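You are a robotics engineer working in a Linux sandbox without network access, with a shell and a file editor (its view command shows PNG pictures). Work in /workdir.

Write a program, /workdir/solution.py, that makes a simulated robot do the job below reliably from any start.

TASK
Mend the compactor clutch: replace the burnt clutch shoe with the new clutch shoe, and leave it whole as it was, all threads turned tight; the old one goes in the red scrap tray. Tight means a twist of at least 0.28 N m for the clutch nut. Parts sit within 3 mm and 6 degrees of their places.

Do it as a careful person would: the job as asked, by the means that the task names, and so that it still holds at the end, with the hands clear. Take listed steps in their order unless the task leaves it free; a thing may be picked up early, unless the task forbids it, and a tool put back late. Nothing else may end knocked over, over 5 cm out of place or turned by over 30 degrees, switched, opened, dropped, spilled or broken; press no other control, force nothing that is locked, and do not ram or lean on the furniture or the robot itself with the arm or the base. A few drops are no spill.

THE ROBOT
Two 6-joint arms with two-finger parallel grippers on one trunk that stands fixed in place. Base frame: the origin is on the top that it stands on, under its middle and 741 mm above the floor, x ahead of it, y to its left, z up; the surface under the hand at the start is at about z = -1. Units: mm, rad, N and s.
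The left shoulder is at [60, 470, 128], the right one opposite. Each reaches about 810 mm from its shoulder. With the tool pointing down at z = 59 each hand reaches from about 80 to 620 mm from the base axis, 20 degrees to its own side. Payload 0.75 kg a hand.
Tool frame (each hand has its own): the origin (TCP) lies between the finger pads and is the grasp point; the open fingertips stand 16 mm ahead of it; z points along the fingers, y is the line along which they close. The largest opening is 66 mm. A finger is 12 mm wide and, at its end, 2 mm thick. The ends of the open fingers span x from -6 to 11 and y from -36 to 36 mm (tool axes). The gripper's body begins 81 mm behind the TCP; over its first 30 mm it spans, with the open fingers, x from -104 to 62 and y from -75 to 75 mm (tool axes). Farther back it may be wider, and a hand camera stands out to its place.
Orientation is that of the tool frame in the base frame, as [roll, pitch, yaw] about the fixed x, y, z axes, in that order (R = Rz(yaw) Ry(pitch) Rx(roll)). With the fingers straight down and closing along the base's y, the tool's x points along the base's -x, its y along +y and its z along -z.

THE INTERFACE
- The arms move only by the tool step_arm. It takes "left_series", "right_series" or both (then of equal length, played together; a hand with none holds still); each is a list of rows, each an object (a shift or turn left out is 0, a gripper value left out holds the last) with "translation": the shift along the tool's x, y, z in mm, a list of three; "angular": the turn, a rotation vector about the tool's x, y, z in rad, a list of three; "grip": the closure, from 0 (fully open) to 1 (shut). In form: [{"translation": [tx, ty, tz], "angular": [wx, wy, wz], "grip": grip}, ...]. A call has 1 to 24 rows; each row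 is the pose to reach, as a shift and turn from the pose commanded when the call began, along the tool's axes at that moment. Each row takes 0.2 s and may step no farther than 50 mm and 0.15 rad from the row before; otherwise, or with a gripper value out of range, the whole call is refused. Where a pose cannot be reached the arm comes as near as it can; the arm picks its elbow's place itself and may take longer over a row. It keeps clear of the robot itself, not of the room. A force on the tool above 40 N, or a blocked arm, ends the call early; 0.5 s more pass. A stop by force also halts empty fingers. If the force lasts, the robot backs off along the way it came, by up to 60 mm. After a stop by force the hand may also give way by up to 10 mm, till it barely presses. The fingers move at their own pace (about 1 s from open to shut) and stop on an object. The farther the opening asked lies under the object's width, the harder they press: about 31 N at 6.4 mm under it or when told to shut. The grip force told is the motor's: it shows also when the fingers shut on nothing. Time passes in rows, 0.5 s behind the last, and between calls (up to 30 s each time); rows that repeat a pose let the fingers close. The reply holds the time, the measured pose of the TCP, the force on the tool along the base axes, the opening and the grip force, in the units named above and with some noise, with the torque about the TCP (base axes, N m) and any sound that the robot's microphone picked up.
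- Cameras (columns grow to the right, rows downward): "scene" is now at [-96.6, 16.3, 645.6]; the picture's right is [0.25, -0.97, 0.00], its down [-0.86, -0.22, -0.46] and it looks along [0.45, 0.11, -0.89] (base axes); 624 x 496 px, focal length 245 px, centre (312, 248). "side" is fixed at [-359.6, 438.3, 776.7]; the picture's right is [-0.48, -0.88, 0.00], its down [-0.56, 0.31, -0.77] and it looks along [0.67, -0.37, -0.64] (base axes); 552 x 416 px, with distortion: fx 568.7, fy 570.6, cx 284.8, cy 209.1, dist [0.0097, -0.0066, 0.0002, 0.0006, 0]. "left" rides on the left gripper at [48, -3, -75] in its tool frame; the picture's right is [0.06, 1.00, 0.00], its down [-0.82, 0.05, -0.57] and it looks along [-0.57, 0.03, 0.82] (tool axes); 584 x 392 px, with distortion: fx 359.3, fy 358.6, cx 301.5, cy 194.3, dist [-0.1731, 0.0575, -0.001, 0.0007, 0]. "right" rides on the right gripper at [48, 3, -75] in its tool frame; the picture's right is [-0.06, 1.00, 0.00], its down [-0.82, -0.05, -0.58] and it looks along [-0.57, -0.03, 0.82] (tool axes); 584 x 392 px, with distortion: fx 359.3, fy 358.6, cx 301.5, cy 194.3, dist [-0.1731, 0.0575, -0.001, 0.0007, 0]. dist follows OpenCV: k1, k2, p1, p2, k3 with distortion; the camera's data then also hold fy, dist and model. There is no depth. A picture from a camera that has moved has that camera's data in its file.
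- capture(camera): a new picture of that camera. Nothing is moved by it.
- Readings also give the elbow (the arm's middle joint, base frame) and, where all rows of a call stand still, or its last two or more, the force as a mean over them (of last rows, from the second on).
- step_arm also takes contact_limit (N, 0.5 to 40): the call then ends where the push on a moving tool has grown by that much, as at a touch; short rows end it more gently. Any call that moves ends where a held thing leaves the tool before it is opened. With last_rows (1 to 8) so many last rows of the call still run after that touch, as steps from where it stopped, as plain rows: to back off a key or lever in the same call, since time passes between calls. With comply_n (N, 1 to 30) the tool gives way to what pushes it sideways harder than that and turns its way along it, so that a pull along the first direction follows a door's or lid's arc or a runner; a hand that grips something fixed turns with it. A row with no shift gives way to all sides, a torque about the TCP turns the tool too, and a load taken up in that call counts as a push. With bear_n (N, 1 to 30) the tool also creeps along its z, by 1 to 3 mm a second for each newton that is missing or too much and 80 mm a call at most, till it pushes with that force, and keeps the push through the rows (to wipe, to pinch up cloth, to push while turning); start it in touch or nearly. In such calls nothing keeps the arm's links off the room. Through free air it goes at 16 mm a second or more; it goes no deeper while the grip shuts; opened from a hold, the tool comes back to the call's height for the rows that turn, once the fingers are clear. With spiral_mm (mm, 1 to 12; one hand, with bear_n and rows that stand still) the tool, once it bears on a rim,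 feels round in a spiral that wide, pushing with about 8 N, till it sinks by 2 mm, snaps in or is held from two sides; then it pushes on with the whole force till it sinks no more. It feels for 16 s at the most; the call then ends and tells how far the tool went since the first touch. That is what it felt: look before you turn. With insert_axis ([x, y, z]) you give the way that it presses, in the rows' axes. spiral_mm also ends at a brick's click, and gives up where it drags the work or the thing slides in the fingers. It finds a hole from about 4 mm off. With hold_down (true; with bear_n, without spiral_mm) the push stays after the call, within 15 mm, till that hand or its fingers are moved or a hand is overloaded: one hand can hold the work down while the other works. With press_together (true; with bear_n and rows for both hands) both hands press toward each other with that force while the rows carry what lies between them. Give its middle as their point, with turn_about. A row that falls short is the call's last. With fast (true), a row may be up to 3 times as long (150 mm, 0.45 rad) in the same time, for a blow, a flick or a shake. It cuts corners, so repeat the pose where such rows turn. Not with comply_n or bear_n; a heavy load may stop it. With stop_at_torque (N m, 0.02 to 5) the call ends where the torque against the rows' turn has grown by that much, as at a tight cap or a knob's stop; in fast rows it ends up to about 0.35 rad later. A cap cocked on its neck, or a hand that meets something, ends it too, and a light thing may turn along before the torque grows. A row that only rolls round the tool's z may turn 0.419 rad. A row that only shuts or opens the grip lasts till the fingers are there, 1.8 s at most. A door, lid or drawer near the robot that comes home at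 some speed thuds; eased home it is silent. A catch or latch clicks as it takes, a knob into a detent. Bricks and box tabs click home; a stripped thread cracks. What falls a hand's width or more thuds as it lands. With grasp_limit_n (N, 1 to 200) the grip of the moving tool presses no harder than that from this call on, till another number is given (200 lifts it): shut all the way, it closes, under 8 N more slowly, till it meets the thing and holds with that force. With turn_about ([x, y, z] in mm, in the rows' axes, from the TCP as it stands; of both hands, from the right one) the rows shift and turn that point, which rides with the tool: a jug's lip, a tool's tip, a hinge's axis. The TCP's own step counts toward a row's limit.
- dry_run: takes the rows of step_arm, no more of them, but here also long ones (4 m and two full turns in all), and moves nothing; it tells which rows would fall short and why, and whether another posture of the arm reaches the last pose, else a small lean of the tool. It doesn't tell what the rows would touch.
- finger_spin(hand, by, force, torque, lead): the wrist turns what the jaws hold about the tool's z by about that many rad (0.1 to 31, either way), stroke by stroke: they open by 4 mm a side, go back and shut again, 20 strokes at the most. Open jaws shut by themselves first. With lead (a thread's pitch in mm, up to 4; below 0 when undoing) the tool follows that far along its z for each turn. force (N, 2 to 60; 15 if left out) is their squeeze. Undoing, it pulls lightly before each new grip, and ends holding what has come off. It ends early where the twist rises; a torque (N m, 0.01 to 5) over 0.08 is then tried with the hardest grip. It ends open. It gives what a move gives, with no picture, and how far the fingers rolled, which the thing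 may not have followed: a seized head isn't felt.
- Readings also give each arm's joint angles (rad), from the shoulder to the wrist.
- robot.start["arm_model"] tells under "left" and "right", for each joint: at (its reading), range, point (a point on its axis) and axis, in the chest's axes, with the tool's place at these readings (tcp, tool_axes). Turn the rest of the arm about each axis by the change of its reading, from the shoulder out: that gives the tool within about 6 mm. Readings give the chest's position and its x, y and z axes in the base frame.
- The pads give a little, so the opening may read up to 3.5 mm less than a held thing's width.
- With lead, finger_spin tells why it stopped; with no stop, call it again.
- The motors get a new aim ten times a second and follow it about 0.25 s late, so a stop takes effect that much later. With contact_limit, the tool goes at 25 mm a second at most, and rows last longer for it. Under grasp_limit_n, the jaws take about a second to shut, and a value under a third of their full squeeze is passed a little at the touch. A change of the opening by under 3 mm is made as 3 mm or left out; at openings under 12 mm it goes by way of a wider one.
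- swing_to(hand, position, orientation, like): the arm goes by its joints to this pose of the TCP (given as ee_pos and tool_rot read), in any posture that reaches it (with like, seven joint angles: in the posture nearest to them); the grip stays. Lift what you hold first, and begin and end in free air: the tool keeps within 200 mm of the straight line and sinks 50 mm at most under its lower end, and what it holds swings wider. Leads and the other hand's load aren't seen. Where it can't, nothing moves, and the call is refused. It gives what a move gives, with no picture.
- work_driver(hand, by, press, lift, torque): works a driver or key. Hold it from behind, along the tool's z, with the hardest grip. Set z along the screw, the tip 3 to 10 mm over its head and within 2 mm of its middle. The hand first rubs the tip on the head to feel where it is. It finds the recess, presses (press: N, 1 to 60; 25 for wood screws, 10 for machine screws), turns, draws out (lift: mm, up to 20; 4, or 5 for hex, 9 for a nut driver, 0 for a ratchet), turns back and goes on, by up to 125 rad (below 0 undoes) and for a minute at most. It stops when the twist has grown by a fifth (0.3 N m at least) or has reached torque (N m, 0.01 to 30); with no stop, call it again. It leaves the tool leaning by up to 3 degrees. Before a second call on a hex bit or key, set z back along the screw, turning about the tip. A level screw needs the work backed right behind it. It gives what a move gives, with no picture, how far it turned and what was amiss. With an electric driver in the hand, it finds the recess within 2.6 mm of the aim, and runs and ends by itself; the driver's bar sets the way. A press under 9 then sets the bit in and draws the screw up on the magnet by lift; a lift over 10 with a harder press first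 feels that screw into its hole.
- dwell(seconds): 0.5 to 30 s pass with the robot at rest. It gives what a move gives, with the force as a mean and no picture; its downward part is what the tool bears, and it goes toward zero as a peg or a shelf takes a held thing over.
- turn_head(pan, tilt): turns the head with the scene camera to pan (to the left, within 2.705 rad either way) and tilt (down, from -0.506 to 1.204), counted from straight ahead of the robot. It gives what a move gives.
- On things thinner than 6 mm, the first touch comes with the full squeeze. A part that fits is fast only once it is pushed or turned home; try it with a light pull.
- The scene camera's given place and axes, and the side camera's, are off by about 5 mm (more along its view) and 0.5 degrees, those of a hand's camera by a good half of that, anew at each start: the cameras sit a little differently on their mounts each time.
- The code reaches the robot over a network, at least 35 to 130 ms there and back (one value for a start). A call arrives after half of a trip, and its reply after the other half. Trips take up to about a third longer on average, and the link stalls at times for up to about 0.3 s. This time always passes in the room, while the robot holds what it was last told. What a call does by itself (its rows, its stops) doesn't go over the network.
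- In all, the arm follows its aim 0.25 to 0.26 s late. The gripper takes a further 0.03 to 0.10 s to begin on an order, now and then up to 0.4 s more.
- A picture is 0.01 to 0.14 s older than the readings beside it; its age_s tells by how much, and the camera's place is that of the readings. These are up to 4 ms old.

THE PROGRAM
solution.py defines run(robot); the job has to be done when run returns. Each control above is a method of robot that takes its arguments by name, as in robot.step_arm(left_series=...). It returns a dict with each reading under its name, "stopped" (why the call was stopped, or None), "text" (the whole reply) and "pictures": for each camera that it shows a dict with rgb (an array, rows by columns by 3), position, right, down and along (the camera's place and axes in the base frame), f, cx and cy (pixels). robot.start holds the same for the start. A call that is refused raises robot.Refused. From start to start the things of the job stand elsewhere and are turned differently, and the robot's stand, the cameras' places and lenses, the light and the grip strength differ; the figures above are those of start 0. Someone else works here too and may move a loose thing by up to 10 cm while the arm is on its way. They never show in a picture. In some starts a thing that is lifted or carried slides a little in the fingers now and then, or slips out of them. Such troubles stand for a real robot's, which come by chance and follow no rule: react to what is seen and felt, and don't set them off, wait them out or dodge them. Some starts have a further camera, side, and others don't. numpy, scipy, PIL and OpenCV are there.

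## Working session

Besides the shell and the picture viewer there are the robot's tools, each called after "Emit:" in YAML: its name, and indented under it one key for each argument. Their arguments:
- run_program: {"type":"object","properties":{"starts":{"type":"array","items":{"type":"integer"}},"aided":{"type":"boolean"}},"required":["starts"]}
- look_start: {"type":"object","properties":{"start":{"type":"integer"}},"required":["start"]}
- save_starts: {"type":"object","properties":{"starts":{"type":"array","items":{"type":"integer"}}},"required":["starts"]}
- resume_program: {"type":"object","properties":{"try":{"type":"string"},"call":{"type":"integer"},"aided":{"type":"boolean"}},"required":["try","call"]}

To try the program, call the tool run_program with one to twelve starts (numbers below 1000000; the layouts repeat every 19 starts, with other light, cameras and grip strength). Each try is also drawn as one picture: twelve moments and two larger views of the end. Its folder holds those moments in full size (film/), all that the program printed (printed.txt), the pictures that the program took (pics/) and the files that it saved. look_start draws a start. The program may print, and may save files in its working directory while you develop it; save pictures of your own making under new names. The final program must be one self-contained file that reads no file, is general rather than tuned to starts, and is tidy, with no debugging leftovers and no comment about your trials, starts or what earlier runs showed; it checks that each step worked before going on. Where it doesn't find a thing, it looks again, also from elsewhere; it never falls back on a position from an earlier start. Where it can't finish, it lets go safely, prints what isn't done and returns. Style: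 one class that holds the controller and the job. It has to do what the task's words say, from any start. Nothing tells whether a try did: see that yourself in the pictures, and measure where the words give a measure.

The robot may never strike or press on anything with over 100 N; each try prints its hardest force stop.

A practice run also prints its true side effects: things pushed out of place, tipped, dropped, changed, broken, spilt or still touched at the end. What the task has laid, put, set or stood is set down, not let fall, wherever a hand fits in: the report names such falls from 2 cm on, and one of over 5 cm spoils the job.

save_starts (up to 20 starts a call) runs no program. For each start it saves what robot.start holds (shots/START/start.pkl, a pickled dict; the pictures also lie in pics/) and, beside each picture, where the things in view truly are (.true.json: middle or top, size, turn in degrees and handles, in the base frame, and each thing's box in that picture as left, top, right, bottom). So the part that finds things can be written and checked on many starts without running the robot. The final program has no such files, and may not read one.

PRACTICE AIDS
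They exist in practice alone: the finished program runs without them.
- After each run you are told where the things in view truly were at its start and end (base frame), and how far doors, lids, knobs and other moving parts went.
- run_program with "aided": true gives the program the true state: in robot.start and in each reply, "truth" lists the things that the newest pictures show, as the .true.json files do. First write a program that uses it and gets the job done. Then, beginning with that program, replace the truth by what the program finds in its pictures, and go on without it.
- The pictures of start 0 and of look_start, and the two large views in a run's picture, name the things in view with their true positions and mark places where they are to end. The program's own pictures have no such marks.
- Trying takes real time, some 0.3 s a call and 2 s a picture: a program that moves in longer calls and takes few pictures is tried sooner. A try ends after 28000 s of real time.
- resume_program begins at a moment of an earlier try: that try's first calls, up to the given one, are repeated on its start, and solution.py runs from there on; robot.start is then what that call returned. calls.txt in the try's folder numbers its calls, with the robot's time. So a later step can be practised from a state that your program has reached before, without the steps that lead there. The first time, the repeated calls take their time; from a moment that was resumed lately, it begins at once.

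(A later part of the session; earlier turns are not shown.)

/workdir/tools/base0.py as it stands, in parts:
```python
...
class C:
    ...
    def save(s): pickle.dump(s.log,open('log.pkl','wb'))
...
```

```bash
cd /workdir && cat tools/mont.py; sed -n 1,140p solution.py
```

```text
import sys
from PIL import Image
# usage: mont.py out cols rot scale files...
out,cols,rot,sc=sys.argv[1],int(sys.argv[2]),int(sys.argv[3]),float(sys.argv[4])
ims=[Image.open(f).convert('RGB').rotate(rot) for f in sys.argv[5:]]
ims=[m.resize((int(m.width*sc),int(m.height*sc)),Image.LANCZOS) for m in ims]
w=max(m.width for m in ims);h=max(m.height for m in ims)
W=Image.new('RGB',(w*cols,h*((len(ims)+cols-1)//cols)))
for i,m in enumerate(ims): W.paste(m,(w*(i%cols),h*(i//cols)))
W.save(out)
"""Replace the burnt shoe of a compactor clutch.

The robot takes the stack apart (nut, washer, sheave, drum, cover), parks the parts on the table,
swaps the shoe and builds the stack up again. Where one arm cannot reach both ends of a part's
way, it leaves the part on the table for the other. Every pose comes from fitting the parts' edges
in the hand cameras' pictures; the same fits calibrate the arms, whose readings are off by some
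degrees. Units are mm, rad, N and N m.
"""
from itertools import product
from types import SimpleNamespace

import cv2
import numpy as np
from scipy.ndimage import maximum_filter
from scipy.optimize import least_squares
from scipy.spatial.transform import Rotation

UP = np.array([0.0, 0.0, 1.0])

# The arms.
TICK = 2 * np.pi / 4096                                       # resolution of the joint readings
FRICTION = np.array([5, 11, 7.5, 2.5, 2, 5]) * 1e-3           # lag of a moving joint behind its aim
JITTER = np.array([1.8, 1.3, 3.5, 1.6, 3.2, 3]) * 1e-3        # scatter of where it comes to rest
GIVE = np.array([0, 4.5, 4.0, 0, 0, 0]) * 1e-6                # a joint's sag for each N mm of load
JOINT_DOUBT = np.radians([2.0, 0.7, 0.9, 2.5, 2.5, 2.5])      # how far a joint's reading may be off
WRIST = np.array([0.0, 0.0, -200.0])                          # in the tool's frame
LIMB = 303.0                                                  # length of the upper arm and of the forearm
MAST = np.array([-15.0, 0.0, 0.0])                            # foot of the scene camera's mast
TRUNK = [(0, 0, 50, 0, 50), (*MAST[:2], 40, 0, 600)]          # cylinders: x, y, radius, bottom, top
ROLL = 2.85                                                   # usable roll of the wrist, either way
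TIPPING = np.radians(56)                                      # the hand's farthest sideways lean over the table
SCOOP = np.radians(40)                                        # slant of the fingers against a level rim
LEAN_STEP = 0.22                                              # between the leans that are tried for a grip
OPEN = 66.0
FINGERTIP = 16.0                                              # ahead of the TCP
TIP_ROOM = 1.4                                                # left under the fingertips
# A finger's corners, y counted from its pad: the tip's two, then points on its long edges.
FINGER = np.array([[8.26, -0.1, 16], [-1.27, -0.13, 16], [-23.83, 6.27, -45],
                   [8.69, 2.43, 15], [15.65, 17.91, -20]])

# The pictures.
EDGE_NOISE = 1.0                                              # px, generous as neighbours err alike
EDGE_BLUR = 2.2                                               # px, how far an edge is felt in a search
LIKELIER = 1.12                                               # how much better a rival has to fit than the likeliest
CELL = 4.0                                                    # of the table's plan
PLAN = np.dstack(np.meshgrid(np.arange(-200, 800, CELL), np.arange(-700, 700, CELL)))

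# The job; heights count from the table.
SEAT, TABLE, TRAY = "on the clutch", "on the table", "in the scrap tray"
PLATE_HALF, PLATE_TOP = np.array([65.0, 55.0]), 10.8
BOLTS = np.array([(x, y, 13.4) for x in (52, -52) for y in (42, -42)])
TRAY_HALF, TRAY_FLOOR, TRAY_RIM = np.array([80.0, 60.0]), 4.0, 35.0
HUB_TOP, PIN_TOP, SHAFT_TOP = 46.0, 60.5, 128.9
EAVES = 85.0                                                  # nearer the shaft, a low hand is under the clutch
SHOE_MIDDLE = 38.4                                            # from the shaft's axis
SHOE_HOLES = [(-1.25, 15.05), (-1.25, -15.05)]
SHOE_TOP = np.array([(x, y, 20.0) for x in (-8, -4, 0, 4) for y in (-23, -6, 0, 6, 23)])      # clear of the holes
ASKEW = 0.08                                                  # a part tilted by more doesn't lie flat
PITCH = 1.75
TIGHT = 0.28                                                  # the nut's twist
FURTHER = np.radians(18)                                      # it is turned on by this much, for a margin


# ---------------------------------------------------------------- poses (4 x 4 matrices)

def pose(shift=(0, 0, 0), turn=(0, 0, 0)):
    """The pose with this shift and this rotation vector."""
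    T = np.eye(4)
    T[:3, :3] = cv2.Rodrigues(np.array(turn, float))[0]
    T[:3, 3] = shift
    return T


def inverse(T):
    I = np.eye(4)
    I[:3, :3] = T[:3, :3].T
    I[:3, 3] = -T[:3, :3].T @ T[:3, 3]
    return I


def apply(T, points):
    return np.asarray(points, float) @ T[:3, :3].T + T[:3, 3]


def turn_of(T):
    return Rotation.from_matrix(T[:3, :3]).as_rotvec()


def twist_of(T):
    """Shift and rotation vector of a pose as six numbers."""
    return np.r_[T[:3, 3], turn_of(T)]


def yaw_of(T):
    return np.arctan2(T[1, 0], T[0, 0])


def tilt_of(T):
    return np.arccos(np.clip(T[2, 2], -1, 1))


def turn_between(a, b):
    """The least rotation vector that takes one direction to another."""
    axis = np.cross(a, b) + [1e-9, 0, 0]
    return axis / np.linalg.norm(axis) * np.arctan2(np.linalg.norm(axis), a @ b)


def wrap(angle, period=2 * np.pi):
    return (angle + period / 2) % period - period / 2


def heading(angle):
    return np.array([np.cos(angle), np.sin(angle), 0.0])


def upright(place, yaw=0.0):
    return pose(place, (0, 0, yaw))


def downward(place, yaw):
    """Tool pose with the fingers straight down and the camera looking along this yaw."""
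    return upright(place, yaw) @ np.diag([-1.0, 1.0, -1.0, 1.0])


def raised(T, height):
    return pose(UP * height) @ T


def apart(places, place):
    """Level distance."""
    return np.linalg.norm(np.asarray(places)[..., :2] - place[:2], axis=-1)


def within(T, half, places):
    """Which places lie in the level rectangle with these half sides about the pose."""
    return (np.abs((places[..., :2] - T[:2, 3]) @ T[:2, :2]) < half).all(-1)


def excess(value):
    return np.maximum(value, 0)
```

```bash
cd /workdir && cat > tools/scn.py <<'E'
import sys,glob
from PIL import Image, ImageDraw
# usage: scn.py run [first [last]] : scene pictures of a run
fs=sorted(glob.glob(f'runs/{sys.argv[1]}/pics/*_scene.png'))[1:]
if len(sys.argv)>2: fs=fs[int(sys.argv[2]):int(sys.argv[3]) if len(sys.argv)>3 else None]
ims=[]
for f in fs:
    m=Image.open(f).convert('RGB').crop((130,130,500,370))
    ImageDraw.Draw(m).text((3,3),f.split('/')[-1][:3],fill=(255,255,0))
    ims.append(m)
c=4;w,h=ims[0].size
W=Image.new('RGB',(w*c,h*((len(ims)+c-1)//c)))
for i,m in enumerate(ims): W.paste(m,(w*(i%c),h*(i//c)))
W.save('view/a.png')
E
python3 tools/scn.py 060_start167
```

```text
(no output)
```

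View /workdir/view/a.png

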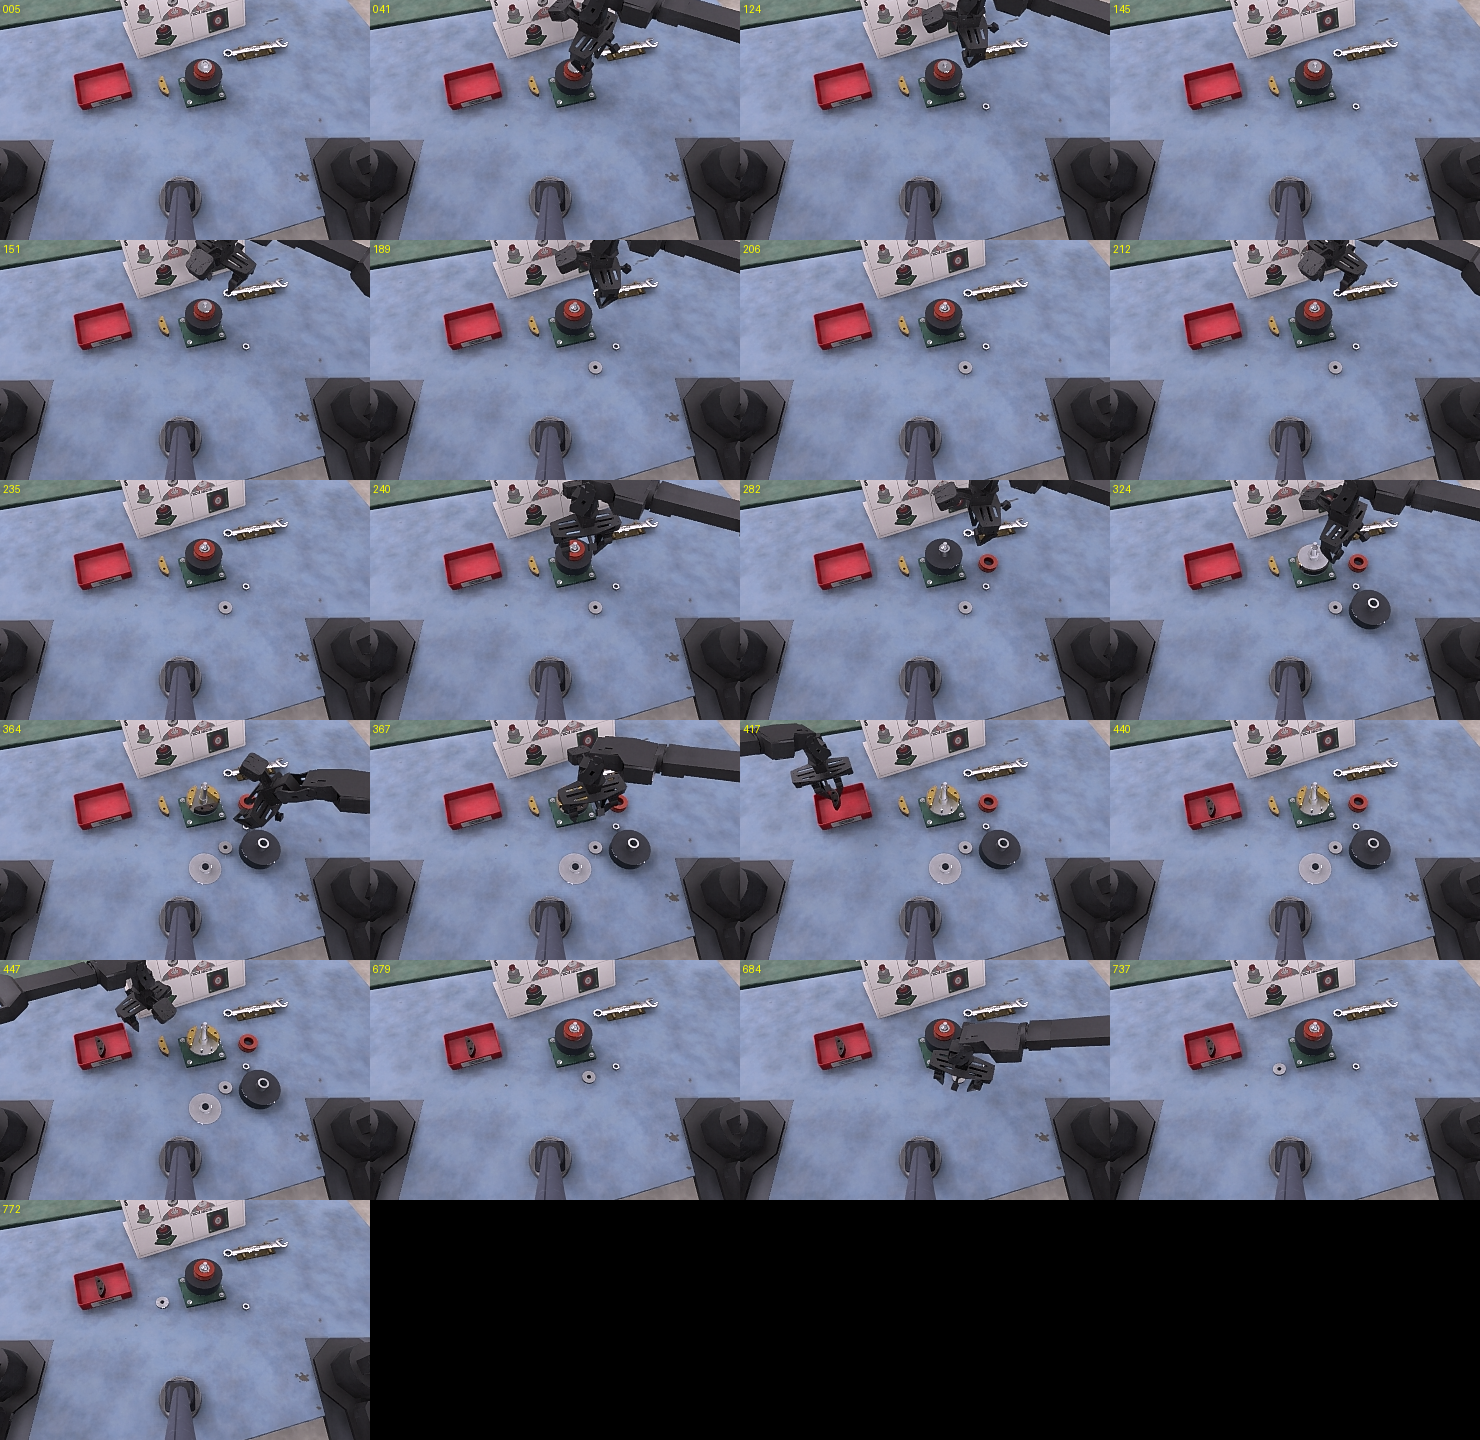

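```bash
cd /workdir && ls runs/060_start167/pics/*.png | sed 's/.*\///; s/.png//' | tr '\n' ' '; echo; sed -n 120,146p runs/060_start167/calls.txt | tr '\n' ';'; echo; sed -n 186,236p runs/060_start167/calls.txt | tr '\n' ';'; echo; sed -n 425,441p runs/060_start167/calls.txt | tr '\n' ';'; echo; sed -n 650,775p runs/060_start167/calls.txt | tr '\n' ';'
```

```text
000_left 000_right 000_scene 000_side 005_scene 007_right 010_right 012_right 015_right 019_right 022_right 026_left 028_left 031_left 034_left 040_right 041_scene 046_right 048_right 060_right 072_right 082_right 092_right 107_right 121_right 123_right 124_scene 128_right 143_right 145_scene 147_right 150_right 151_scene 155_right 172_right 186_right 188_right 189_scene 193_right 204_right 206_scene 208_right 211_right 212_scene 216_right 233_right 235_scene 237_right 239_right 240_scene 244_right 266_right 279_right 281_right 282_scene 286_right 308_right 321_right 323_right 324_scene 328_right 348_right 360_right 363_right 364_scene 366_right 367_scene 371_right 384_right 397_right 405_left 416_left 417_scene 435_left 437_left 440_scene 443_left 446_left 447_scene 453_left 471_left 486_left 494_right 504_right 518_right 520_right 524_right 533_right 562_right 564_right 567_right 577_right 616_right 618_right 622_right 633_right 658_right 660_right 664_right 677_right 679_scene 681_right 683_right 684_scene 688_right 699_right 712_right 716_right 733_right 737_scene 741_right 745_right 749_right 752_right 756_right 770_right 772_scene 774_right 776_right 779_right 781_right 785_right 797_right 812_right 814_right 818_right 825_right 840_right 845_right 853_right 862_right 873_right 881_right 893_right 902_right 918_right 933_right 935_right 944_right 946_right 957_right 959_right 972_right 974_right 983_right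 985_right 994_right 
120 224.7 s capture;121 238.4 s step_arm;122 238.5 s capture;123 247.8 s capture;124 249.6 s step_arm;125 253.1 s step_arm;126 254.5 s step_arm;127 254.6 s capture;128 255.8 s step_arm;129 256.8 s step_arm;130 257.9 s step_arm;131 260.1 s step_arm;132 261.2 s step_arm;133 262.2 s step_arm;134 263.7 s step_arm;135 265.1 s step_arm;136 266.6 s step_arm;137 268.0 s step_arm;138 269.5 s step_arm;139 271.1 s step_arm;140 274.2 s step_arm;141 276.0 s step_arm;142 276.2 s capture;143 277.8 s step_arm;144 279.2 s step_arm;145 280.6 s step_arm;146 282.1 s step_arm;
186 352.1 s step_arm;187 353.5 s step_arm;188 354.9 s step_arm;189 356.4 s step_arm;190 357.8 s step_arm;191 359.3 s step_arm;192 360.7 s step_arm;193 362.2 s step_arm;194 363.6 s step_arm;195 365.1 s step_arm;196 366.4 s step_arm;197 368.4 s step_arm;198 370.3 s step_arm;199 372.4 s step_arm;200 372.5 s capture;201 377.4 s step_arm;202 377.6 s capture;203 382.2 s step_arm;204 382.3 s capture;205 387.3 s step_arm;206 387.4 s capture;207 390.0 s capture;208 391.6 s step_arm;209 393.7 s step_arm;210 395.1 s step_arm;211 395.3 s capture;212 396.4 s step_arm;213 397.5 s step_arm;214 398.5 s step_arm;215 401.0 s step_arm;216 402.0 s step_arm;217 403.1 s step_arm;218 404.1 s step_arm;219 405.2 s step_arm;220 406.8 s step_arm;221 408.2 s step_arm;222 409.6 s step_arm;223 411.1 s step_arm;224 412.5 s step_arm;225 414.0 s step_arm;226 415.4 s step_arm;227 417.0 s step_arm;228 418.5 s step_arm;229 420.2 s step_arm;230 423.2 s step_arm;231 425.1 s step_arm;232 425.2 s capture;233 426.8 s step_arm;234 428.5 s step_arm;235 429.9 s step_arm;236 431.4 s step_arm;
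425 767.1 s step_arm;426 769.4 s step_arm;427 773.4 s step_arm;428 775.3 s step_arm;429 775.4 s capture;430 777.1 s step_arm;431 778.5 s step_arm;432 780.0 s step_arm;433 781.4 s step_arm;434 782.9 s step_arm;435 784.3 s step_arm;436 786.2 s step_arm;437 787.4 s step_arm;438 789.5 s step_arm;439 791.2 s step_arm;440 796.5 s step_arm;441 797.9 s step_arm;
650 1147.1 s capture;651 1148.7 s step_arm;652 1150.1 s step_arm;653 1151.5 s step_arm;654 1153.0 s step_arm;655 1154.4 s step_arm;656 1155.9 s step_arm;657 1158.2 s step_arm;658 1159.6 s step_arm;659 1161.5 s step_arm;660 1163.4 s step_arm;661 1165.7 s step_arm;662 1167.1 s step_arm;663 1167.3 s capture;664 1169.2 s step_arm;665 1171.0 s step_arm;666 1172.7 s step_arm;667 1172.9 s capture;668 1174.0 s step_arm;669 1175.0 s step_arm;670 1176.1 s step_arm;671 1178.4 s step_arm;672 1180.0 s step_arm;673 1181.5 s step_arm;674 1182.9 s step_arm;675 1185.0 s step_arm;676 1187.2 s step_arm;677 1188.6 s step_arm;678 1190.5 s step_arm;679 1192.4 s step_arm;680 1196.5 s step_arm;681 1197.9 s step_arm;682 1199.8 s step_arm;683 1199.9 s capture;684 1201.5 s step_arm;685 1207.0 s step_arm;686 1208.4 s step_arm;687 1208.5 s capture;688 1214.0 s step_arm;689 1215.9 s step_arm;690 1217.5 s step_arm;691 1217.6 s capture;692 1224.2 s step_arm;693 1228.0 s step_arm;694 1229.7 s step_arm;695 1229.8 s capture;696 1236.4 s step_arm;697 1238.5 s step_arm;698 1239.9 s step_arm;699 1240.0 s capture;700 1245.2 s step_arm;701 1250.1 s step_arm;702 1250.2 s capture;703 1254.3 s step_arm;704 1256.9 s step_arm;705 1258.6 s step_arm;706 1258.7 s capture;707 1259.8 s step_arm;708 1261.9 s step_arm;709 1264.0 s step_arm;710 1265.5 s step_arm;711 1266.9 s step_arm;712 1269.0 s step_arm;713 1272.1 s step_arm;714 1273.3 s step_arm;715 1275.4 s step_arm;716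 1277.3 s step_arm;717 1279.2 s step_arm;718 1280.6 s step_arm;719 1280.8 s capture;720 1285.7 s step_arm;721 1285.8 s capture;722 1290.6 s step_arm;723 1290.8 s capture;724 1303.3 s step_arm;725 1303.4 s capture;726 1315.1 s step_arm;727 1316.6 s step_arm;728 1316.7 s capture;729 1322.0 s step_arm;730 1322.2 s capture;731 1327.5 s step_arm;732 1332.8 s step_arm;733 1334.6 s step_arm;734 1334.8 s capture;735 1335.9 s step_arm;736 1336.9 s step_arm;737 1339.0 s step_arm;738 1340.0 s step_arm;739 1341.1 s step_arm;740 1342.8 s step_arm;741 1344.2 s step_arm;742 1345.7 s step_arm;743 1347.7 s step_arm;744 1350.8 s step_arm;745 1352.2 s step_arm;746 1352.4 s capture;747 1354.5 s step_arm;748 1355.6 s step_arm;749 1357.0 s step_arm;750 1358.5 s step_arm;751 1359.9 s step_arm;752 1361.3 s step_arm;753 1362.8 s step_arm;754 1364.4 s step_arm;755 1366.0 s step_arm;756 1368.0 s step_arm;757 1369.8 s step_arm;758 1371.6 s step_arm;759 1373.1 s step_arm;760 1373.2 s capture;761 1376.6 s step_arm;762 1376.7 s capture;763 1378.7 s step_arm;764 1380.5 s step_arm;765 1382.2 s step_arm;766 1382.4 s capture;767 1383.6 s step_arm;768 1385.8 s step_arm;769 1387.5 s step_arm;770 1388.9 s step_arm;771 1391.0 s step_arm;772 1394.5 s step_arm;773 1394.6 s capture;774 1397.0 s step_arm;775 1399.2 s step_arm;
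```

```bash
cd /workdir && cat src/f_hand.py src/g_job.py src/z_run.py
```

```text
    # ------------------------------------------------------------ handling

    def on_clutch(self, part, place):
        """Whether a pose of the part is on the shaft or the pins."""
        if part.seat is None or tilt_of(place) > 0.4:
            return False
        seat = (self.clutch @ part.seat)[:3, 3]
        return apart(seat, place[:3, 3]) < 5 and place[2, 3] > seat[2] - 15

    def depth(self, part, place):
        """How far the part has to rise from a pose till it is free."""
        return excess(self.table + part.entry - place[2, 3]) if self.on_clutch(part, place) else 0.0

    def above(self, part, place, height):
        """The part's pose at a height over a place. Deep on its pins a shoe is rocked outward, so that
        the inner finger stays clear of the shaft's end."""
        rock = 0.1 * np.clip((10 - height) / 8, 0, 1) if part.is_shoe and self.on_clutch(part, place) else 0.0
        pivot = part.holds[0].frame[:3, 3]
        return raised(place, height) @ pose(pivot, (0, rock, 0)) @ pose(-pivot)

    def effort(self, arm, part, place, grip, solids):
        """How awkward it is to take or put the part at a place with a grip."""
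        low, high = (self.above(part, place, height) @ grip.pose for height in (0, self.depth(part, place) + 18))
        strain = max(self.strain(arm, T) for T in (low, high, place @ grip.clear))
        if strain == np.inf or self.on_clutch(part, place):
            return strain
        points, outside = hand_points(grip.hold.opening), self.in_the_open(low)
        if outside is not low:
            bulk = np.vstack([points, points * [1, 0.55, 1]])
            strain += sum(excess(intrusion(apply(T, bulk), solids) + 5) for T in (low, place @ grip.clear))
            strain += self.strain(arm, raised(outside, 60))
        hand = apply(outside, points)
        if place is not part.pose and tilt_of(place) > ASKEW:
            hand = np.vstack([hand + share * way_back(part, place, grip) for share in (0, 0.5, 1)])
        return strain + sum(weight * excess(4 - self.headroom(hand, solids, -10, margin))
                            for weight, margin in ((0.1, 12), (0.6, 4)))

    def places(self, part, target, spot=None):
        """The poses in which the part would be at its target."""
        if target == SEAT:
            return [self.clutch @ part.seat @ upright((0, 0, 0), turn) for turn in part.turns]
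        if target == TRAY:
            return [self.tray @ upright(UP * TRAY_FLOOR, turn) for turn in (0, np.pi)]
        middle = middle_of(part, spot)
        return [upright(middle, turn) @ pose(-middle) @ spot for turn in np.arange(12) * np.pi / 6]

    def choose_spot(self, part, arms, grip):
        """A free spot for these arms, where the first can set the part down with a grip."""
        radius, solids = part.radius + 20 * np.sin(tilt_of(grip.rest)), self.solids(part)
        spots = [pose(place) @ grip.rest for place in self.free_spots(part, arms, radius)]
        efforts = [min(self.effort(arms[0], part, place, grip, solids) for place in self.places(part, TABLE, spot))
                   + 0.25 * rank for rank, spot in enumerate(spots)]
        if min(efforts, default=np.inf) == np.inf:
            raise Trouble(f"there is no room on the table for the {part.name}")
        return spots[np.argmin(efforts)]

    def plan(self, part, target, tried=()):
        """Choose an arm, a grip and where to: the target, or a spot on the table from which it goes on.

        The tool's poses that were tried before count as worse.
        """
        arms, solids = self.ready_arms, self.solids(part)

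        def onward(arm, grip):
            if target == TABLE:
                return 0.0
            if tilt_of(grip.rest) > ASKEW or target == SEAT and not grip.plain:
                return np.inf
            return min(self.effort(arm, part, place, grip, solids) for place in self.places(part, target))

        def cost(arm, grip):
            changes = [np.abs(twist_of(inverse(T) @ part.pose @ grip.pose)) for T in tried]
            tries = sum(change[:3].max() < 12 and change[3:].max() < 0.4 for change in changes)
            return (self.effort(arm, part, part.pose, grip, solids) + grip.cost + min(onward(arm, grip), 6)
                    + 1.5 * tries + apart(arm.shoulder, self.clutch[:3, 3]) / 100)

        grips = grips_on(part, part.pose, self.on_clutch(part, part.pose))
        arm, grip = min(product(arms, grips), key=lambda option: cost(*option), default=(None, None))
        if not arm or cost(arm, grip) == np.inf:
            raise Lost(f"the {part.name} is out of reach")
        if target == TABLE:
            return arm, grip, TABLE, self.choose_spot(part, [arm], grip.lifted or grip)
        if onward(arm, grip) < 6:
            return arm, grip, target, None
        plain = [grip for grip in grips_on(part, np.eye(4)) if grip.plain]
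        sequel = min(product(arms, plain), key=lambda option: onward(*option))
        if onward(*sequel) == np.inf:
            raise Lost(f"no hand can put the {part.name} {target}")
        return arm, grip, TABLE, self.choose_spot(part, [arm, sequel[0]], grip.lifted or grip)

    def slide(self, arm, place, end, offset=(0, 0, 0)):
        """Move the held part up or down over a place in short steps, so that it never pushes hard.

        Gives the height at which it arrived or stuck.
        """
        part = arm.holding
        height = aim = part.pose[2, 3] - place[2, 3]
        way = np.sign(end - height)
        while way * (end - height) > 1.5:
            trail, push = way * (aim - height), -way * (arm.force[2] + part.weight)
            if trail > 9 or trail > 2 and push > (12 if way > 0 else 6.5 + part.weight):
                break
            before = aim if trail > 0 else height
            aim = before + way * np.clip(way * (end - before), 1.5, 2.5 if push > 4.5 else 5 + way)
            self.follow(arm, [pose(offset) @ self.above(part, place, h) @ inverse(arm.held)
                              for h in np.linspace(before, aim, 4)[1:]], free=False)
            height = part.pose[2, 3] - place[2, 3]
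        return height

    def grasp(self, arm, part):
        self.set_fingers(arm, 0)
        taken, arm.grip = arm.grip, arm.grip.lifted or arm.grip
        if not arm.grip.hold.width - 3.5 < arm.gap < taken.hold.width + 3:
            raise Trouble(f"the fingers did not close on the {part.name}")
        part.pose = part.pose @ taken.pose @ inverse(arm.grip.pose)

    def let_go(self, arm):
        """Take the push off the hand, then open it."""
        self.set_load(arm, None)
        self.lean(arm, self.tool(arm))
        self.set_fingers(arm, max(arm.grip.hold.opening, arm.gap + 6))

    def check_held(self, arm):
        """Measure how the part sits in the fingers. Tells whether it is seen there."""
        part, view = arm.holding, self.look(arm)
        pads = self.tool(arm) @ pose((0, 0, FINGERTIP - 2))
        skew = (arm.held @ arm.grip.pose)[2, 1]
        part.pose = pads @ pose(turn=(-skew, 0, 0)) @ inverse(pads) @ part.pose         # the pads set it square
        tilts = (0.1, 0.01) if part.is_shoe else (0.06, 0.06)
        seen = self.refit(view, part, 7, tilts, 0.75, np.arange(-13.5, 3.1, 1.5))
        if seen:
            arm.held = arm.mount @ inverse(view.camera) @ part.pose
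        return seen

    def poised(self, part, grip, height):
        """The tool's pose at a height over where it is just clear of the part."""
        way = (part.pose @ (grip.clear - grip.pose))[:3, 3]
        return pose(way + UP * height) @ self.above(part, part.pose, 0) @ grip.pose

    def approach(self, arm, part, grip):
        self.use(arm)
        arm.grip = grip
        self.set_fingers(arm, grip.hold.opening + (0 if self.on_clutch(part, part.pose) else 8))
        self.travel(arm, self.poised(part, grip, 3), wary=self.astray(part))

    def take(self, arm, part, grip, hemmed_in=False):
        """Pick a part up, or draw it off the clutch. Where it is hemmed in, the fingers pass close by its sides."""
        self.approach(arm, part, grip)
        on_edge = abs(part.pose[2, 2]) < 0.5        # then it shows too little from between the fingers
        if not on_edge and not self.refit(self.look(arm), part, 6, (0.015, 0.015)) and tilt_of(part.pose) < 0.4:
            raise Trouble(f"the {part.name} is no longer where it was")
        if part is self.nut and self.on_clutch(part, part.pose):
            self.unscrew(arm)
        else:
            goal = self.above(part, part.pose, 0) @ grip.pose
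            if hemmed_in:
                self.set_fingers(arm, grip.hold.width + 4)
            self.settle(arm, self.poised(part, grip, 0), 0.9)
            self.move(arm, goal, 3, wary=self.astray(part))
            self.settle(arm, goal, 1.0)
            self.grasp(arm, part)
            self.set_load(arm, part)
        self.lift(arm)

    def lift(self, arm):
        """Raise the held part till it is free."""
        part = arm.holding
        place = upright(part.pose[:3, 3], yaw_of(part.pose)) if self.on_clutch(part, part.pose) else part.pose
        free = self.depth(part, place) + 8
        for _ in range(3):
            if self.slide(arm, place, free) > free - 4:
                return
        self.slide(arm, place, -3)
        self.let_go(arm)
        raise Trouble(f"the {part.name} does not come off")

    def put(self, arm, target, spot):
        """Carry the held part to its target, set it down or fit it, and let go."""
        part = arm.holding
        place = self.carry(arm, target, spot)
        if target == TRAY:
            if not self.find_tray(self.overview()):
                raise Trouble("the tray is not seen")
            if apart(self.tray[:3, 3], place[:3, 3]) > 8:
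                place = self.carry(arm, target, spot)
        if target == SEAT and part is self.nut:
            self.start_thread(arm, place)
        elif target == SEAT:
            self.insert(arm, place)
        elif self.slide(arm, place, -20) > 7 and arm.grip.plain:
            raise Trouble(f"something is under the {part.name}")
        self.leave(arm, part, place)

    def leave(self, arm, part, place):
        """Let go and draw back. A part that is to topple is lowered on the finger that lies under it."""
        self.let_go(arm)
        if tilt_of(place) > ASKEW:
            T = self.tool(arm)
            room = apply(T, UP * FINGERTIP)[2] - self.table - TIP_ROOM
            self.set_fingers(arm, max(arm.gap, 2 * room / (abs(T[2, 1]) + 1e-3)))
        self.move(arm, pose(way_back(part, place, arm.grip)) @ self.tool(arm), 4)

    def present_grip(self, arm):
        """The arm's grip, as the part sits in the fingers now."""
        tool = inverse(arm.held)
        return varied(arm.grip, pose=tool, clear=tool @ inverse(arm.grip.pose) @ arm.grip.clear)

    def carry(self, arm, target, spot):
        """Bring the held part over the handiest of its places, and give that place."""
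        part, solids = arm.holding, self.solids(arm.holding)
        grip = self.present_grip(arm)
        place = min(self.places(part, target, spot), key=lambda place: self.effort(arm, part, place, grip, solids))
        hover = raised(place, self.depth(part, place) + (46 if target == TRAY else 17))
        self.travel(arm, hover @ inverse(arm.held))
        if tilt_of(place) > ASKEW or not self.check_held(arm):
            if target == SEAT:
                raise Trouble(f"the {part.name} is not seen in the fingers")
            place = raised(place, 9)                # it may have slid down
        if not part.is_shoe and tilt_of(place) < 0.01:
            place = upright(place[:3, 3], yaw_of(part.pose))
        return place

    def insert(self, arm, place):
        """Lower the held part over the shaft or the pins; where it sticks, try again a little to the side."""
        part = arm.holding
        height = free = self.depth(part, place)
        for offset in [np.zeros(3)] * 2 + [1.8 * heading(2.4 * k) for k in range(7)]:
            if height > free - 3:
                start = pose(offset) @ self.above(part, place, free + 4) @ inverse(arm.held)
                self.move(arm, start, 3)
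                self.settle(arm, start)
            else:
                self.slide(arm, place, height + 4, offset)
            if self.slide(arm, place, -10, offset) > 2:
                self.check_held(arm)
            height = part.pose[2, 3] - place[2, 3]
            if height <= (4 if part.is_shoe else 2):
                return
        raise Trouble(f"the {part.name} does not go home")

    def bring(self, part, target):
        """Get a part to its target and see that it is there; after a mishap, find it and begin anew."""
        mishap, tried = None, []
        for tries_left in range(16, -1, -1):
            try:
                self.free_hand()
                part.pose = self.find(part)
                if self.where(part) == target:
                    return
                if not tries_left:
                    break
                arm, grip, stage, spot = self.plan(part, target, tried)
                tried.append(part.pose @ grip.pose)
                self.take(arm, part, grip, hemmed_in=isinstance(mishap, Blocked) and self.where(part) != SEAT)
                self.put(arm, stage, spot)
                mishap = None
            except Lost:
                raise
            except Trouble as trouble:
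                mishap = trouble
        raise Trouble(f"the {part.name} is not {target}: {mishap or 'it did not stay'}")

    def free_hand(self):
        """After a mishap, set down what the hand still carries, or open the fingers that have lost it."""
        arm = self.arm
        if arm and arm.holding:
            self.lift(arm)
            self.put(arm, TABLE, self.choose_spot(arm.holding, [arm], self.present_grip(arm)))
        elif arm and arm.shut:
            self.let_go(arm)

    # ------------------------------------------------------------ the nut

    def see_nut(self, arm):
        """Measure the nut between the open fingers, and give its yaw."""
        if not self.refit(self.look(arm), self.nut, 1.5, (0.005, 0.005)):
            raise Trouble("the nut is not seen on its thread")
        return yaw_of(self.nut.pose)

    def grip_nut(self, arm, roll, pad=0.0):
        """With the open fingers about the nut or over it, take it by two flats with the wrist near a roll."""
        nut, axis = self.nut, self.clutch[:3, 3]

        def square_on(roll):
            now = self.tool_yaw(arm, self.tool(arm))
            wanted = now + roll - arm.roll
            yaw = wanted + wrap(yaw_of(nut.pose) + np.pi / 2 - wanted, np.pi / 3)
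            return yaw, now - yaw

        turn = square_on(roll)[1]
        if abs(turn) > 0.05:
            self.roll(arm, turn)
        self.see_nut(arm)
        height = max(nut.pose[2, 3], self.table + nut.seat[2, 3]) + TIP_ROOM + FINGERTIP
        goal = downward((*axis[:2], height), square_on(arm.roll)[0]) @ pose((-pad, 0, 0))
        if self.tool(arm)[2, 3] > height + 8:
            self.settle(arm, raised(goal, self.tool(arm)[2, 3] - height), 1.2)
            self.move(arm, goal, 3)
        self.settle(arm, goal, 0.8)
        self.grasp(arm, nut)

    def turn_nut(self, arm, angle, **options):
        """Turn the gripped nut clockwise, following the thread. Gives how far the hand rose beyond that."""
        before, roll = self.tool(arm), arm.roll
        self.roll(arm, angle, -angle * PITCH / (2 * np.pi), **options)
        turned = arm.roll - roll
        rise = turned * PITCH / (2 * np.pi)
        if not arm.holding:
            self.nut.pose = self.nut.pose @ upright(UP * rise, turned)
        return self.tool(arm)[2, 3] - before[2, 3] - rise

    def comes_up(self, arm):
        """Pull lightly at the gripped nut. Tells whether it follows, being off its thread."""
        low = self.tool(arm)
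        self.follow(arm, [raised(low, height) for height in (1.5, 3, 4.5)], free=False)
        return self.tool(arm)[2, 3] > low[2, 3] + 1.8

    def unscrew(self, arm):
        """Undo the nut stroke by stroke under a light pull, till the hand rises with it."""
        nut = self.nut
        for _ in range(14):
            self.grip_nut(arm, 0.55 - ROLL)
            start = self.tool(arm)
            held = inverse(start) @ nut.pose
            self.lean(arm, raised(start, 6))
            gain = self.tool(arm)[2, 3] - start[2, 3] + self.turn_nut(arm, arm.roll - ROLL)
            if nut.pose[2, 3] > self.table + SHAFT_TOP - 3.5 and (gain > 2.5 or self.comes_up(arm)):
                nut.pose, self.threaded = self.tool(arm) @ held, False
                return self.set_load(arm, nut)
            self.let_go(arm)
        raise Trouble("the nut does not come undone")

    def start_thread(self, arm, place):
        """Set the held nut on the shaft's end and turn it under a light push till it holds against a pull."""
        nut = self.nut
        if apart(arm.held[:3, 3], np.zeros(2)) > 2 or tilt_of(arm.held) < np.pi - 0.12:
            raise Trouble("the nut sits askew in the fingers")
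        for offset in [np.zeros(3)] * 2 + [heading(2.1 * k) for k in range(3)]:
            self.roll(arm, arm.roll - ROLL + 0.1)
            top = downward(place[:3, 3] + UP * self.depth(nut, place) + offset, self.tool_yaw(arm, self.tool(arm)))
            top = top @ pose(-arm.held[:3, 3])
            self.move(arm, raised(top, 3), 3)
            self.settle(arm, raised(top, 3), 0.5)
            self.follow(arm, [raised(top, height) for height in (1.5, 0, -1.5, -3, -4)], free=False)
            self.turn_nut(arm, arm.roll + ROLL, step=0.25, stop_at_torque=0.15)
            if self.reading["stopped"]:             # cocked on the thread
                self.turn_nut(arm, arm.roll - ROLL)
            if not self.comes_up(arm):
                self.threaded = True
                return
            self.move(arm, raised(top, 6), 3)
        raise Trouble("the nut does not take the thread")

    def run_down(self, arm):
        """Turn the nut down till it bears on the washer."""
        for _ in range(14):
            self.grip_nut(arm, ROLL - 0.55)
            self.lean(arm, self.tool(arm))
            self.turn_nut(arm, arm.roll + ROLL, step=0.25, stop_at_torque=0.12)
            bears = self.reading["stopped"]
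            self.let_go(arm)
            if bears and self.nut.pose[2, 3] < self.table + self.nut.seat[2, 3] + 2:
                return
        raise Trouble("the nut does not go down")

    def pull_tight(self, arm):
        """Turn the nut till the twist is reached or the jaws give, and then on by a further angle.

        The strokes are slow, so that the nut keeps following jaws that give; the camera tells how far.
        """
        idle, goal = [], None
        for _ in range(8):
            self.roll(arm, 0.03)
            idle.append(arm.twist)
        for _ in range(18):
            self.grip_nut(arm, 0.5, pad=4.6)
            self.lean(arm, self.tool(arm))
            gap, twists = arm.gap, []
            for _ in range(4):
                self.turn_nut(arm, 0.055, step=0.0025)
                twists.append(arm.twist)
            twist, gave = np.mean(twists[1:]) - np.mean(idle[2:]), arm.gap > gap + 0.7
            self.let_go(arm)
            yaw = self.see_nut(arm)
            if goal is None and (twist >= TIGHT or gave):
                goal = yaw - FURTHER
            if goal is not None and wrap(yaw - goal, np.pi / 3) <= 0:
                return
        if twist < TIGHT:
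            raise Trouble(f"the twist rose only to {twist:.2f} N m")

    def tighten(self):
        nut = self.nut
        for tries_left in (2, 1, 0):
            self.bring(nut, SEAT)
            try:
                arm, grip, _, _ = self.plan(nut, SEAT)
                self.approach(arm, nut, grip)
                self.run_down(arm)
                return self.pull_tight(arm)
            except Trouble:
                if not tries_left:
                    raise

    # ------------------------------------------------------------ the job

    def scrap_burnt_shoe(self):
        self.find_burnt_shoe()
        if not self.find_tray(self.overview()) and self.tray is None:
            raise Trouble("the scrap tray was not found")
        self.bring(self.burnt, TRAY)

    def steps(self):
        yield "find the clutch", self.survey
        for part in self.stack:
            yield f"take off the {part.name}", lambda part=part: self.bring(part, TABLE)
        yield "put the burnt shoe in the scrap tray", self.scrap_burnt_shoe
        for part in [self.fresh] + self.stack[:0:-1]:
            yield f"fit the {part.name}", lambda part=part: self.bring(part, SEAT)
        yield "screw the nut on and tighten it", self.tighten

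    def run(self):
        steps = list(self.steps())
        try:
            while steps:
                steps[0][1]()
                steps.pop(0)
        except Trouble as trouble:
            print(f"Stopped, as {trouble}. Not done: {'; '.join(name for name, _ in steps)}.")
        try:
            self.free_hand()
            self.use(None)
        except Trouble as trouble:
            print(f"The hand is not clear, as {trouble}.")


def run(robot):
    ClutchJob(robot).run()
```

```bash
cd /workdir && P=runs/060_start167/pics; python3 tools/mont.py view/a.png 4 0 0.6 $P/{128,143,193,204,216,233}_right.png $P/{435,437}_left.png $P/{664,677,716,733,756,770,699,712}_right.png
```

```text
(no output)
```

View /workdir/view/a.png

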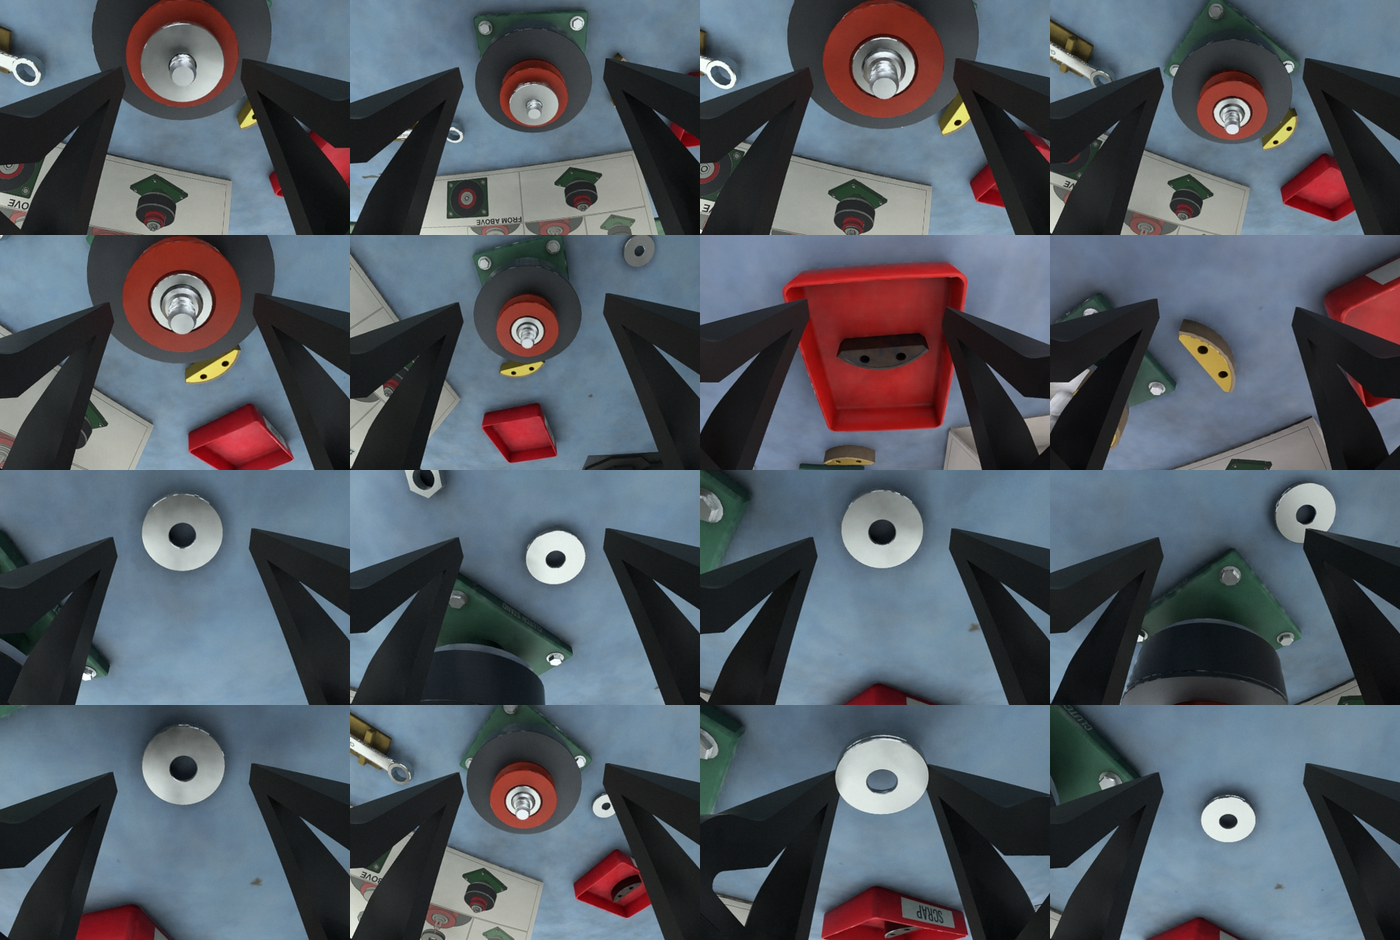

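```bash
cd /workdir && ls runs/060_start163/pics/*.png | sed 's/.*\///; s/.png//' | tr '\n' ' '; P=runs/060_start167/pics; Q=runs/060_start163/pics; python3 - <<'E'
import glob
from PIL import Image, ImageDraw
P='runs/060_start167/pics/'
fs=[P+f'{n}_right.png' for n in (107,172,266,308,348,699,797,633)]
q=sorted(glob.glob('runs/060_start163/pics/*_right.png'))
import re
names=sorted(glob.glob('runs/060_start163/pics/*.png'))
sc=[i for i,n in enumerate(names) if n.endswith('scene.png')]
fs+= [names[i-3] for i in sc[3:7]]
ims=[]
for f in fs:
    m=Image.open(f).convert('RGB').crop((120,0,500,300)); ImageDraw.Draw(m).text((3,3),f[9:],fill=(255,255,0)); ims.append(m)
c=4;w,h=ims[0].size
W=Image.new('RGB',(w*c,h*((len(ims)+c-1)//c)))
for i,m in enumerate(ims): W.paste(m,(w*(i%c),h*(i//c)))
W.save('view/a.png')
E
```

```text
000_left 000_right 000_scene 000_side 005_scene 007_right 010_right 012_right 015_right 019_right 022_right 027_left 029_left 032_left 034_left 038_left 041_left 042_scene 050_right 052_right 068_right 079_right 087_right 097_right 110_right 125_right 137_right 139_right 140_scene 144_right 160_right 172_right 174_right 175_scene 179_right 195_right 208_right 210_right 211_scene 215_right 240_right 253_right 255_right 256_scene 260_right 280_right 292_right 294_right 295_scene 297_right 298_scene 302_right 318_right 331_right 338_left 350_left 351_scene 371_left 374_right 376_scene 378_right 380_right 385_right 395_right 411_right 413_right 417_right 428_right 454_right 456_right 459_right 466_right 505_right 507_right 511_right 522_right 545_right 547_right 551_right 564_right 579_right 581_right 585_right 595_right 608_right 613_right 622_right 630_right 638_right 647_right 655_right 663_right 679_right 693_right 694_right 708_right 710_right 720_right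 722_right 736_right 738_right 750_right 752_right 763_right 
```

View /workdir/view/a.png

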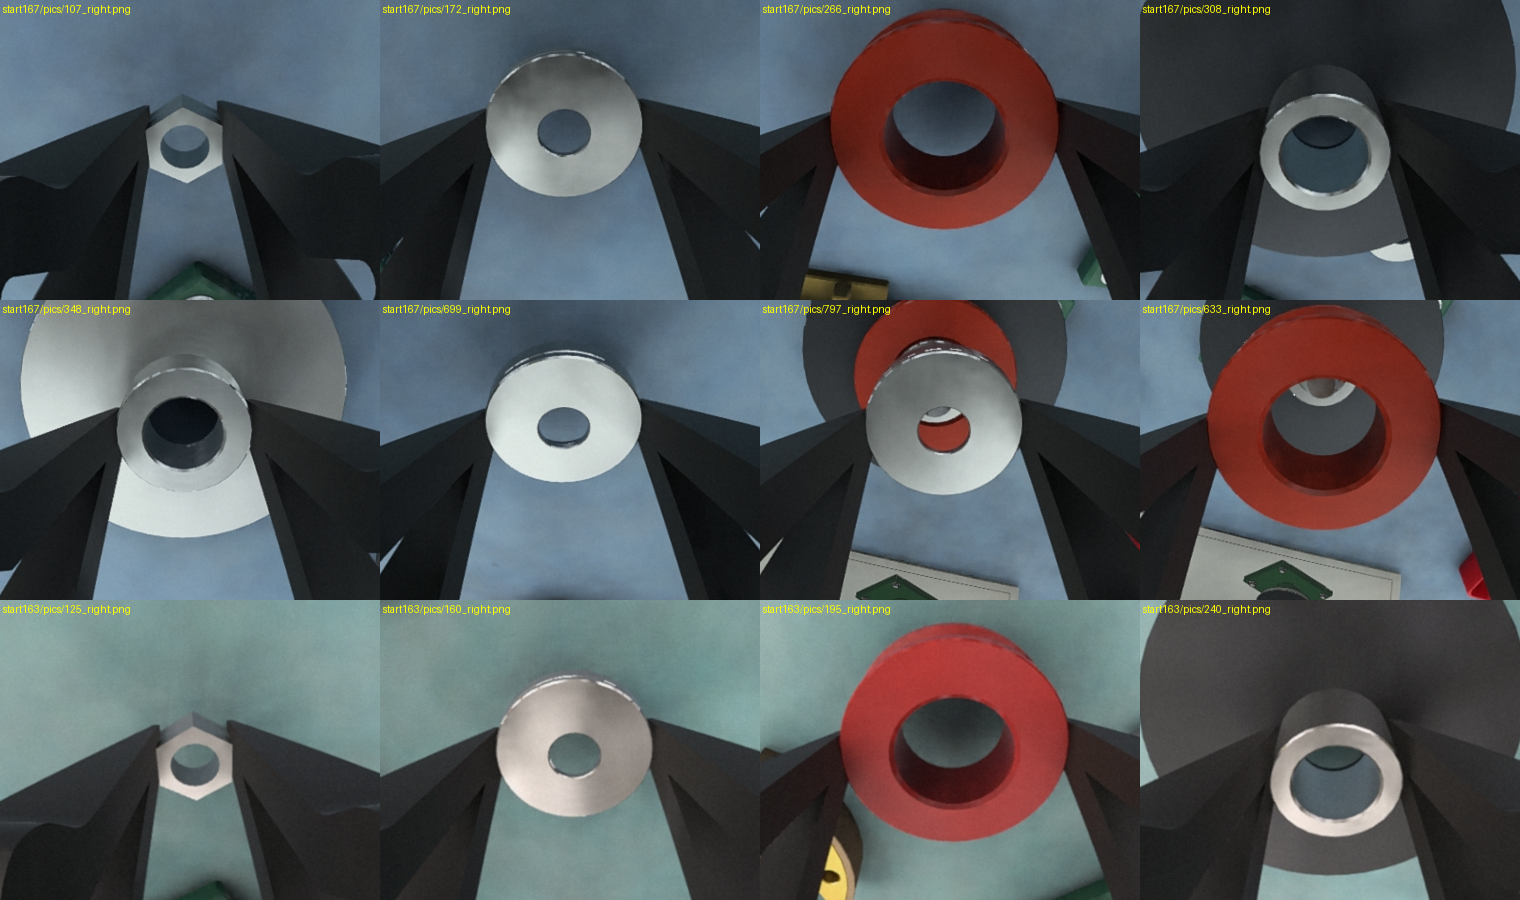

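```bash
cd /workdir && python3 - <<'E'
import glob
from PIL import Image, ImageDraw
rows=[]
for s in (161,162,164,165,166,170,171):
    fs=sorted(glob.glob(f'runs/060_start{s}/pics/*_scene.png'))[1:]
    sel=fs[7:] if s!=162 else fs[1:3]+fs[9:]
    rows.append((s,sel))
c=max(len(r[1]) for r in rows);w,h=300,200
W=Image.new('RGB',(w*c,h*len(rows)))
for j,(s,sel) in enumerate(rows):
    for i,f in enumerate(sel):
        m=Image.open(f).convert('RGB').crop((130,140,490,380)).resize((w,h)); ImageDraw.Draw(m).text((3,3),f'{s} '+f.split('/')[-1][:3],fill=(255,255,0)); W.paste(m,(w*i,h*j))
W.save('view/a.png')
E
```

```text
(no output)
```

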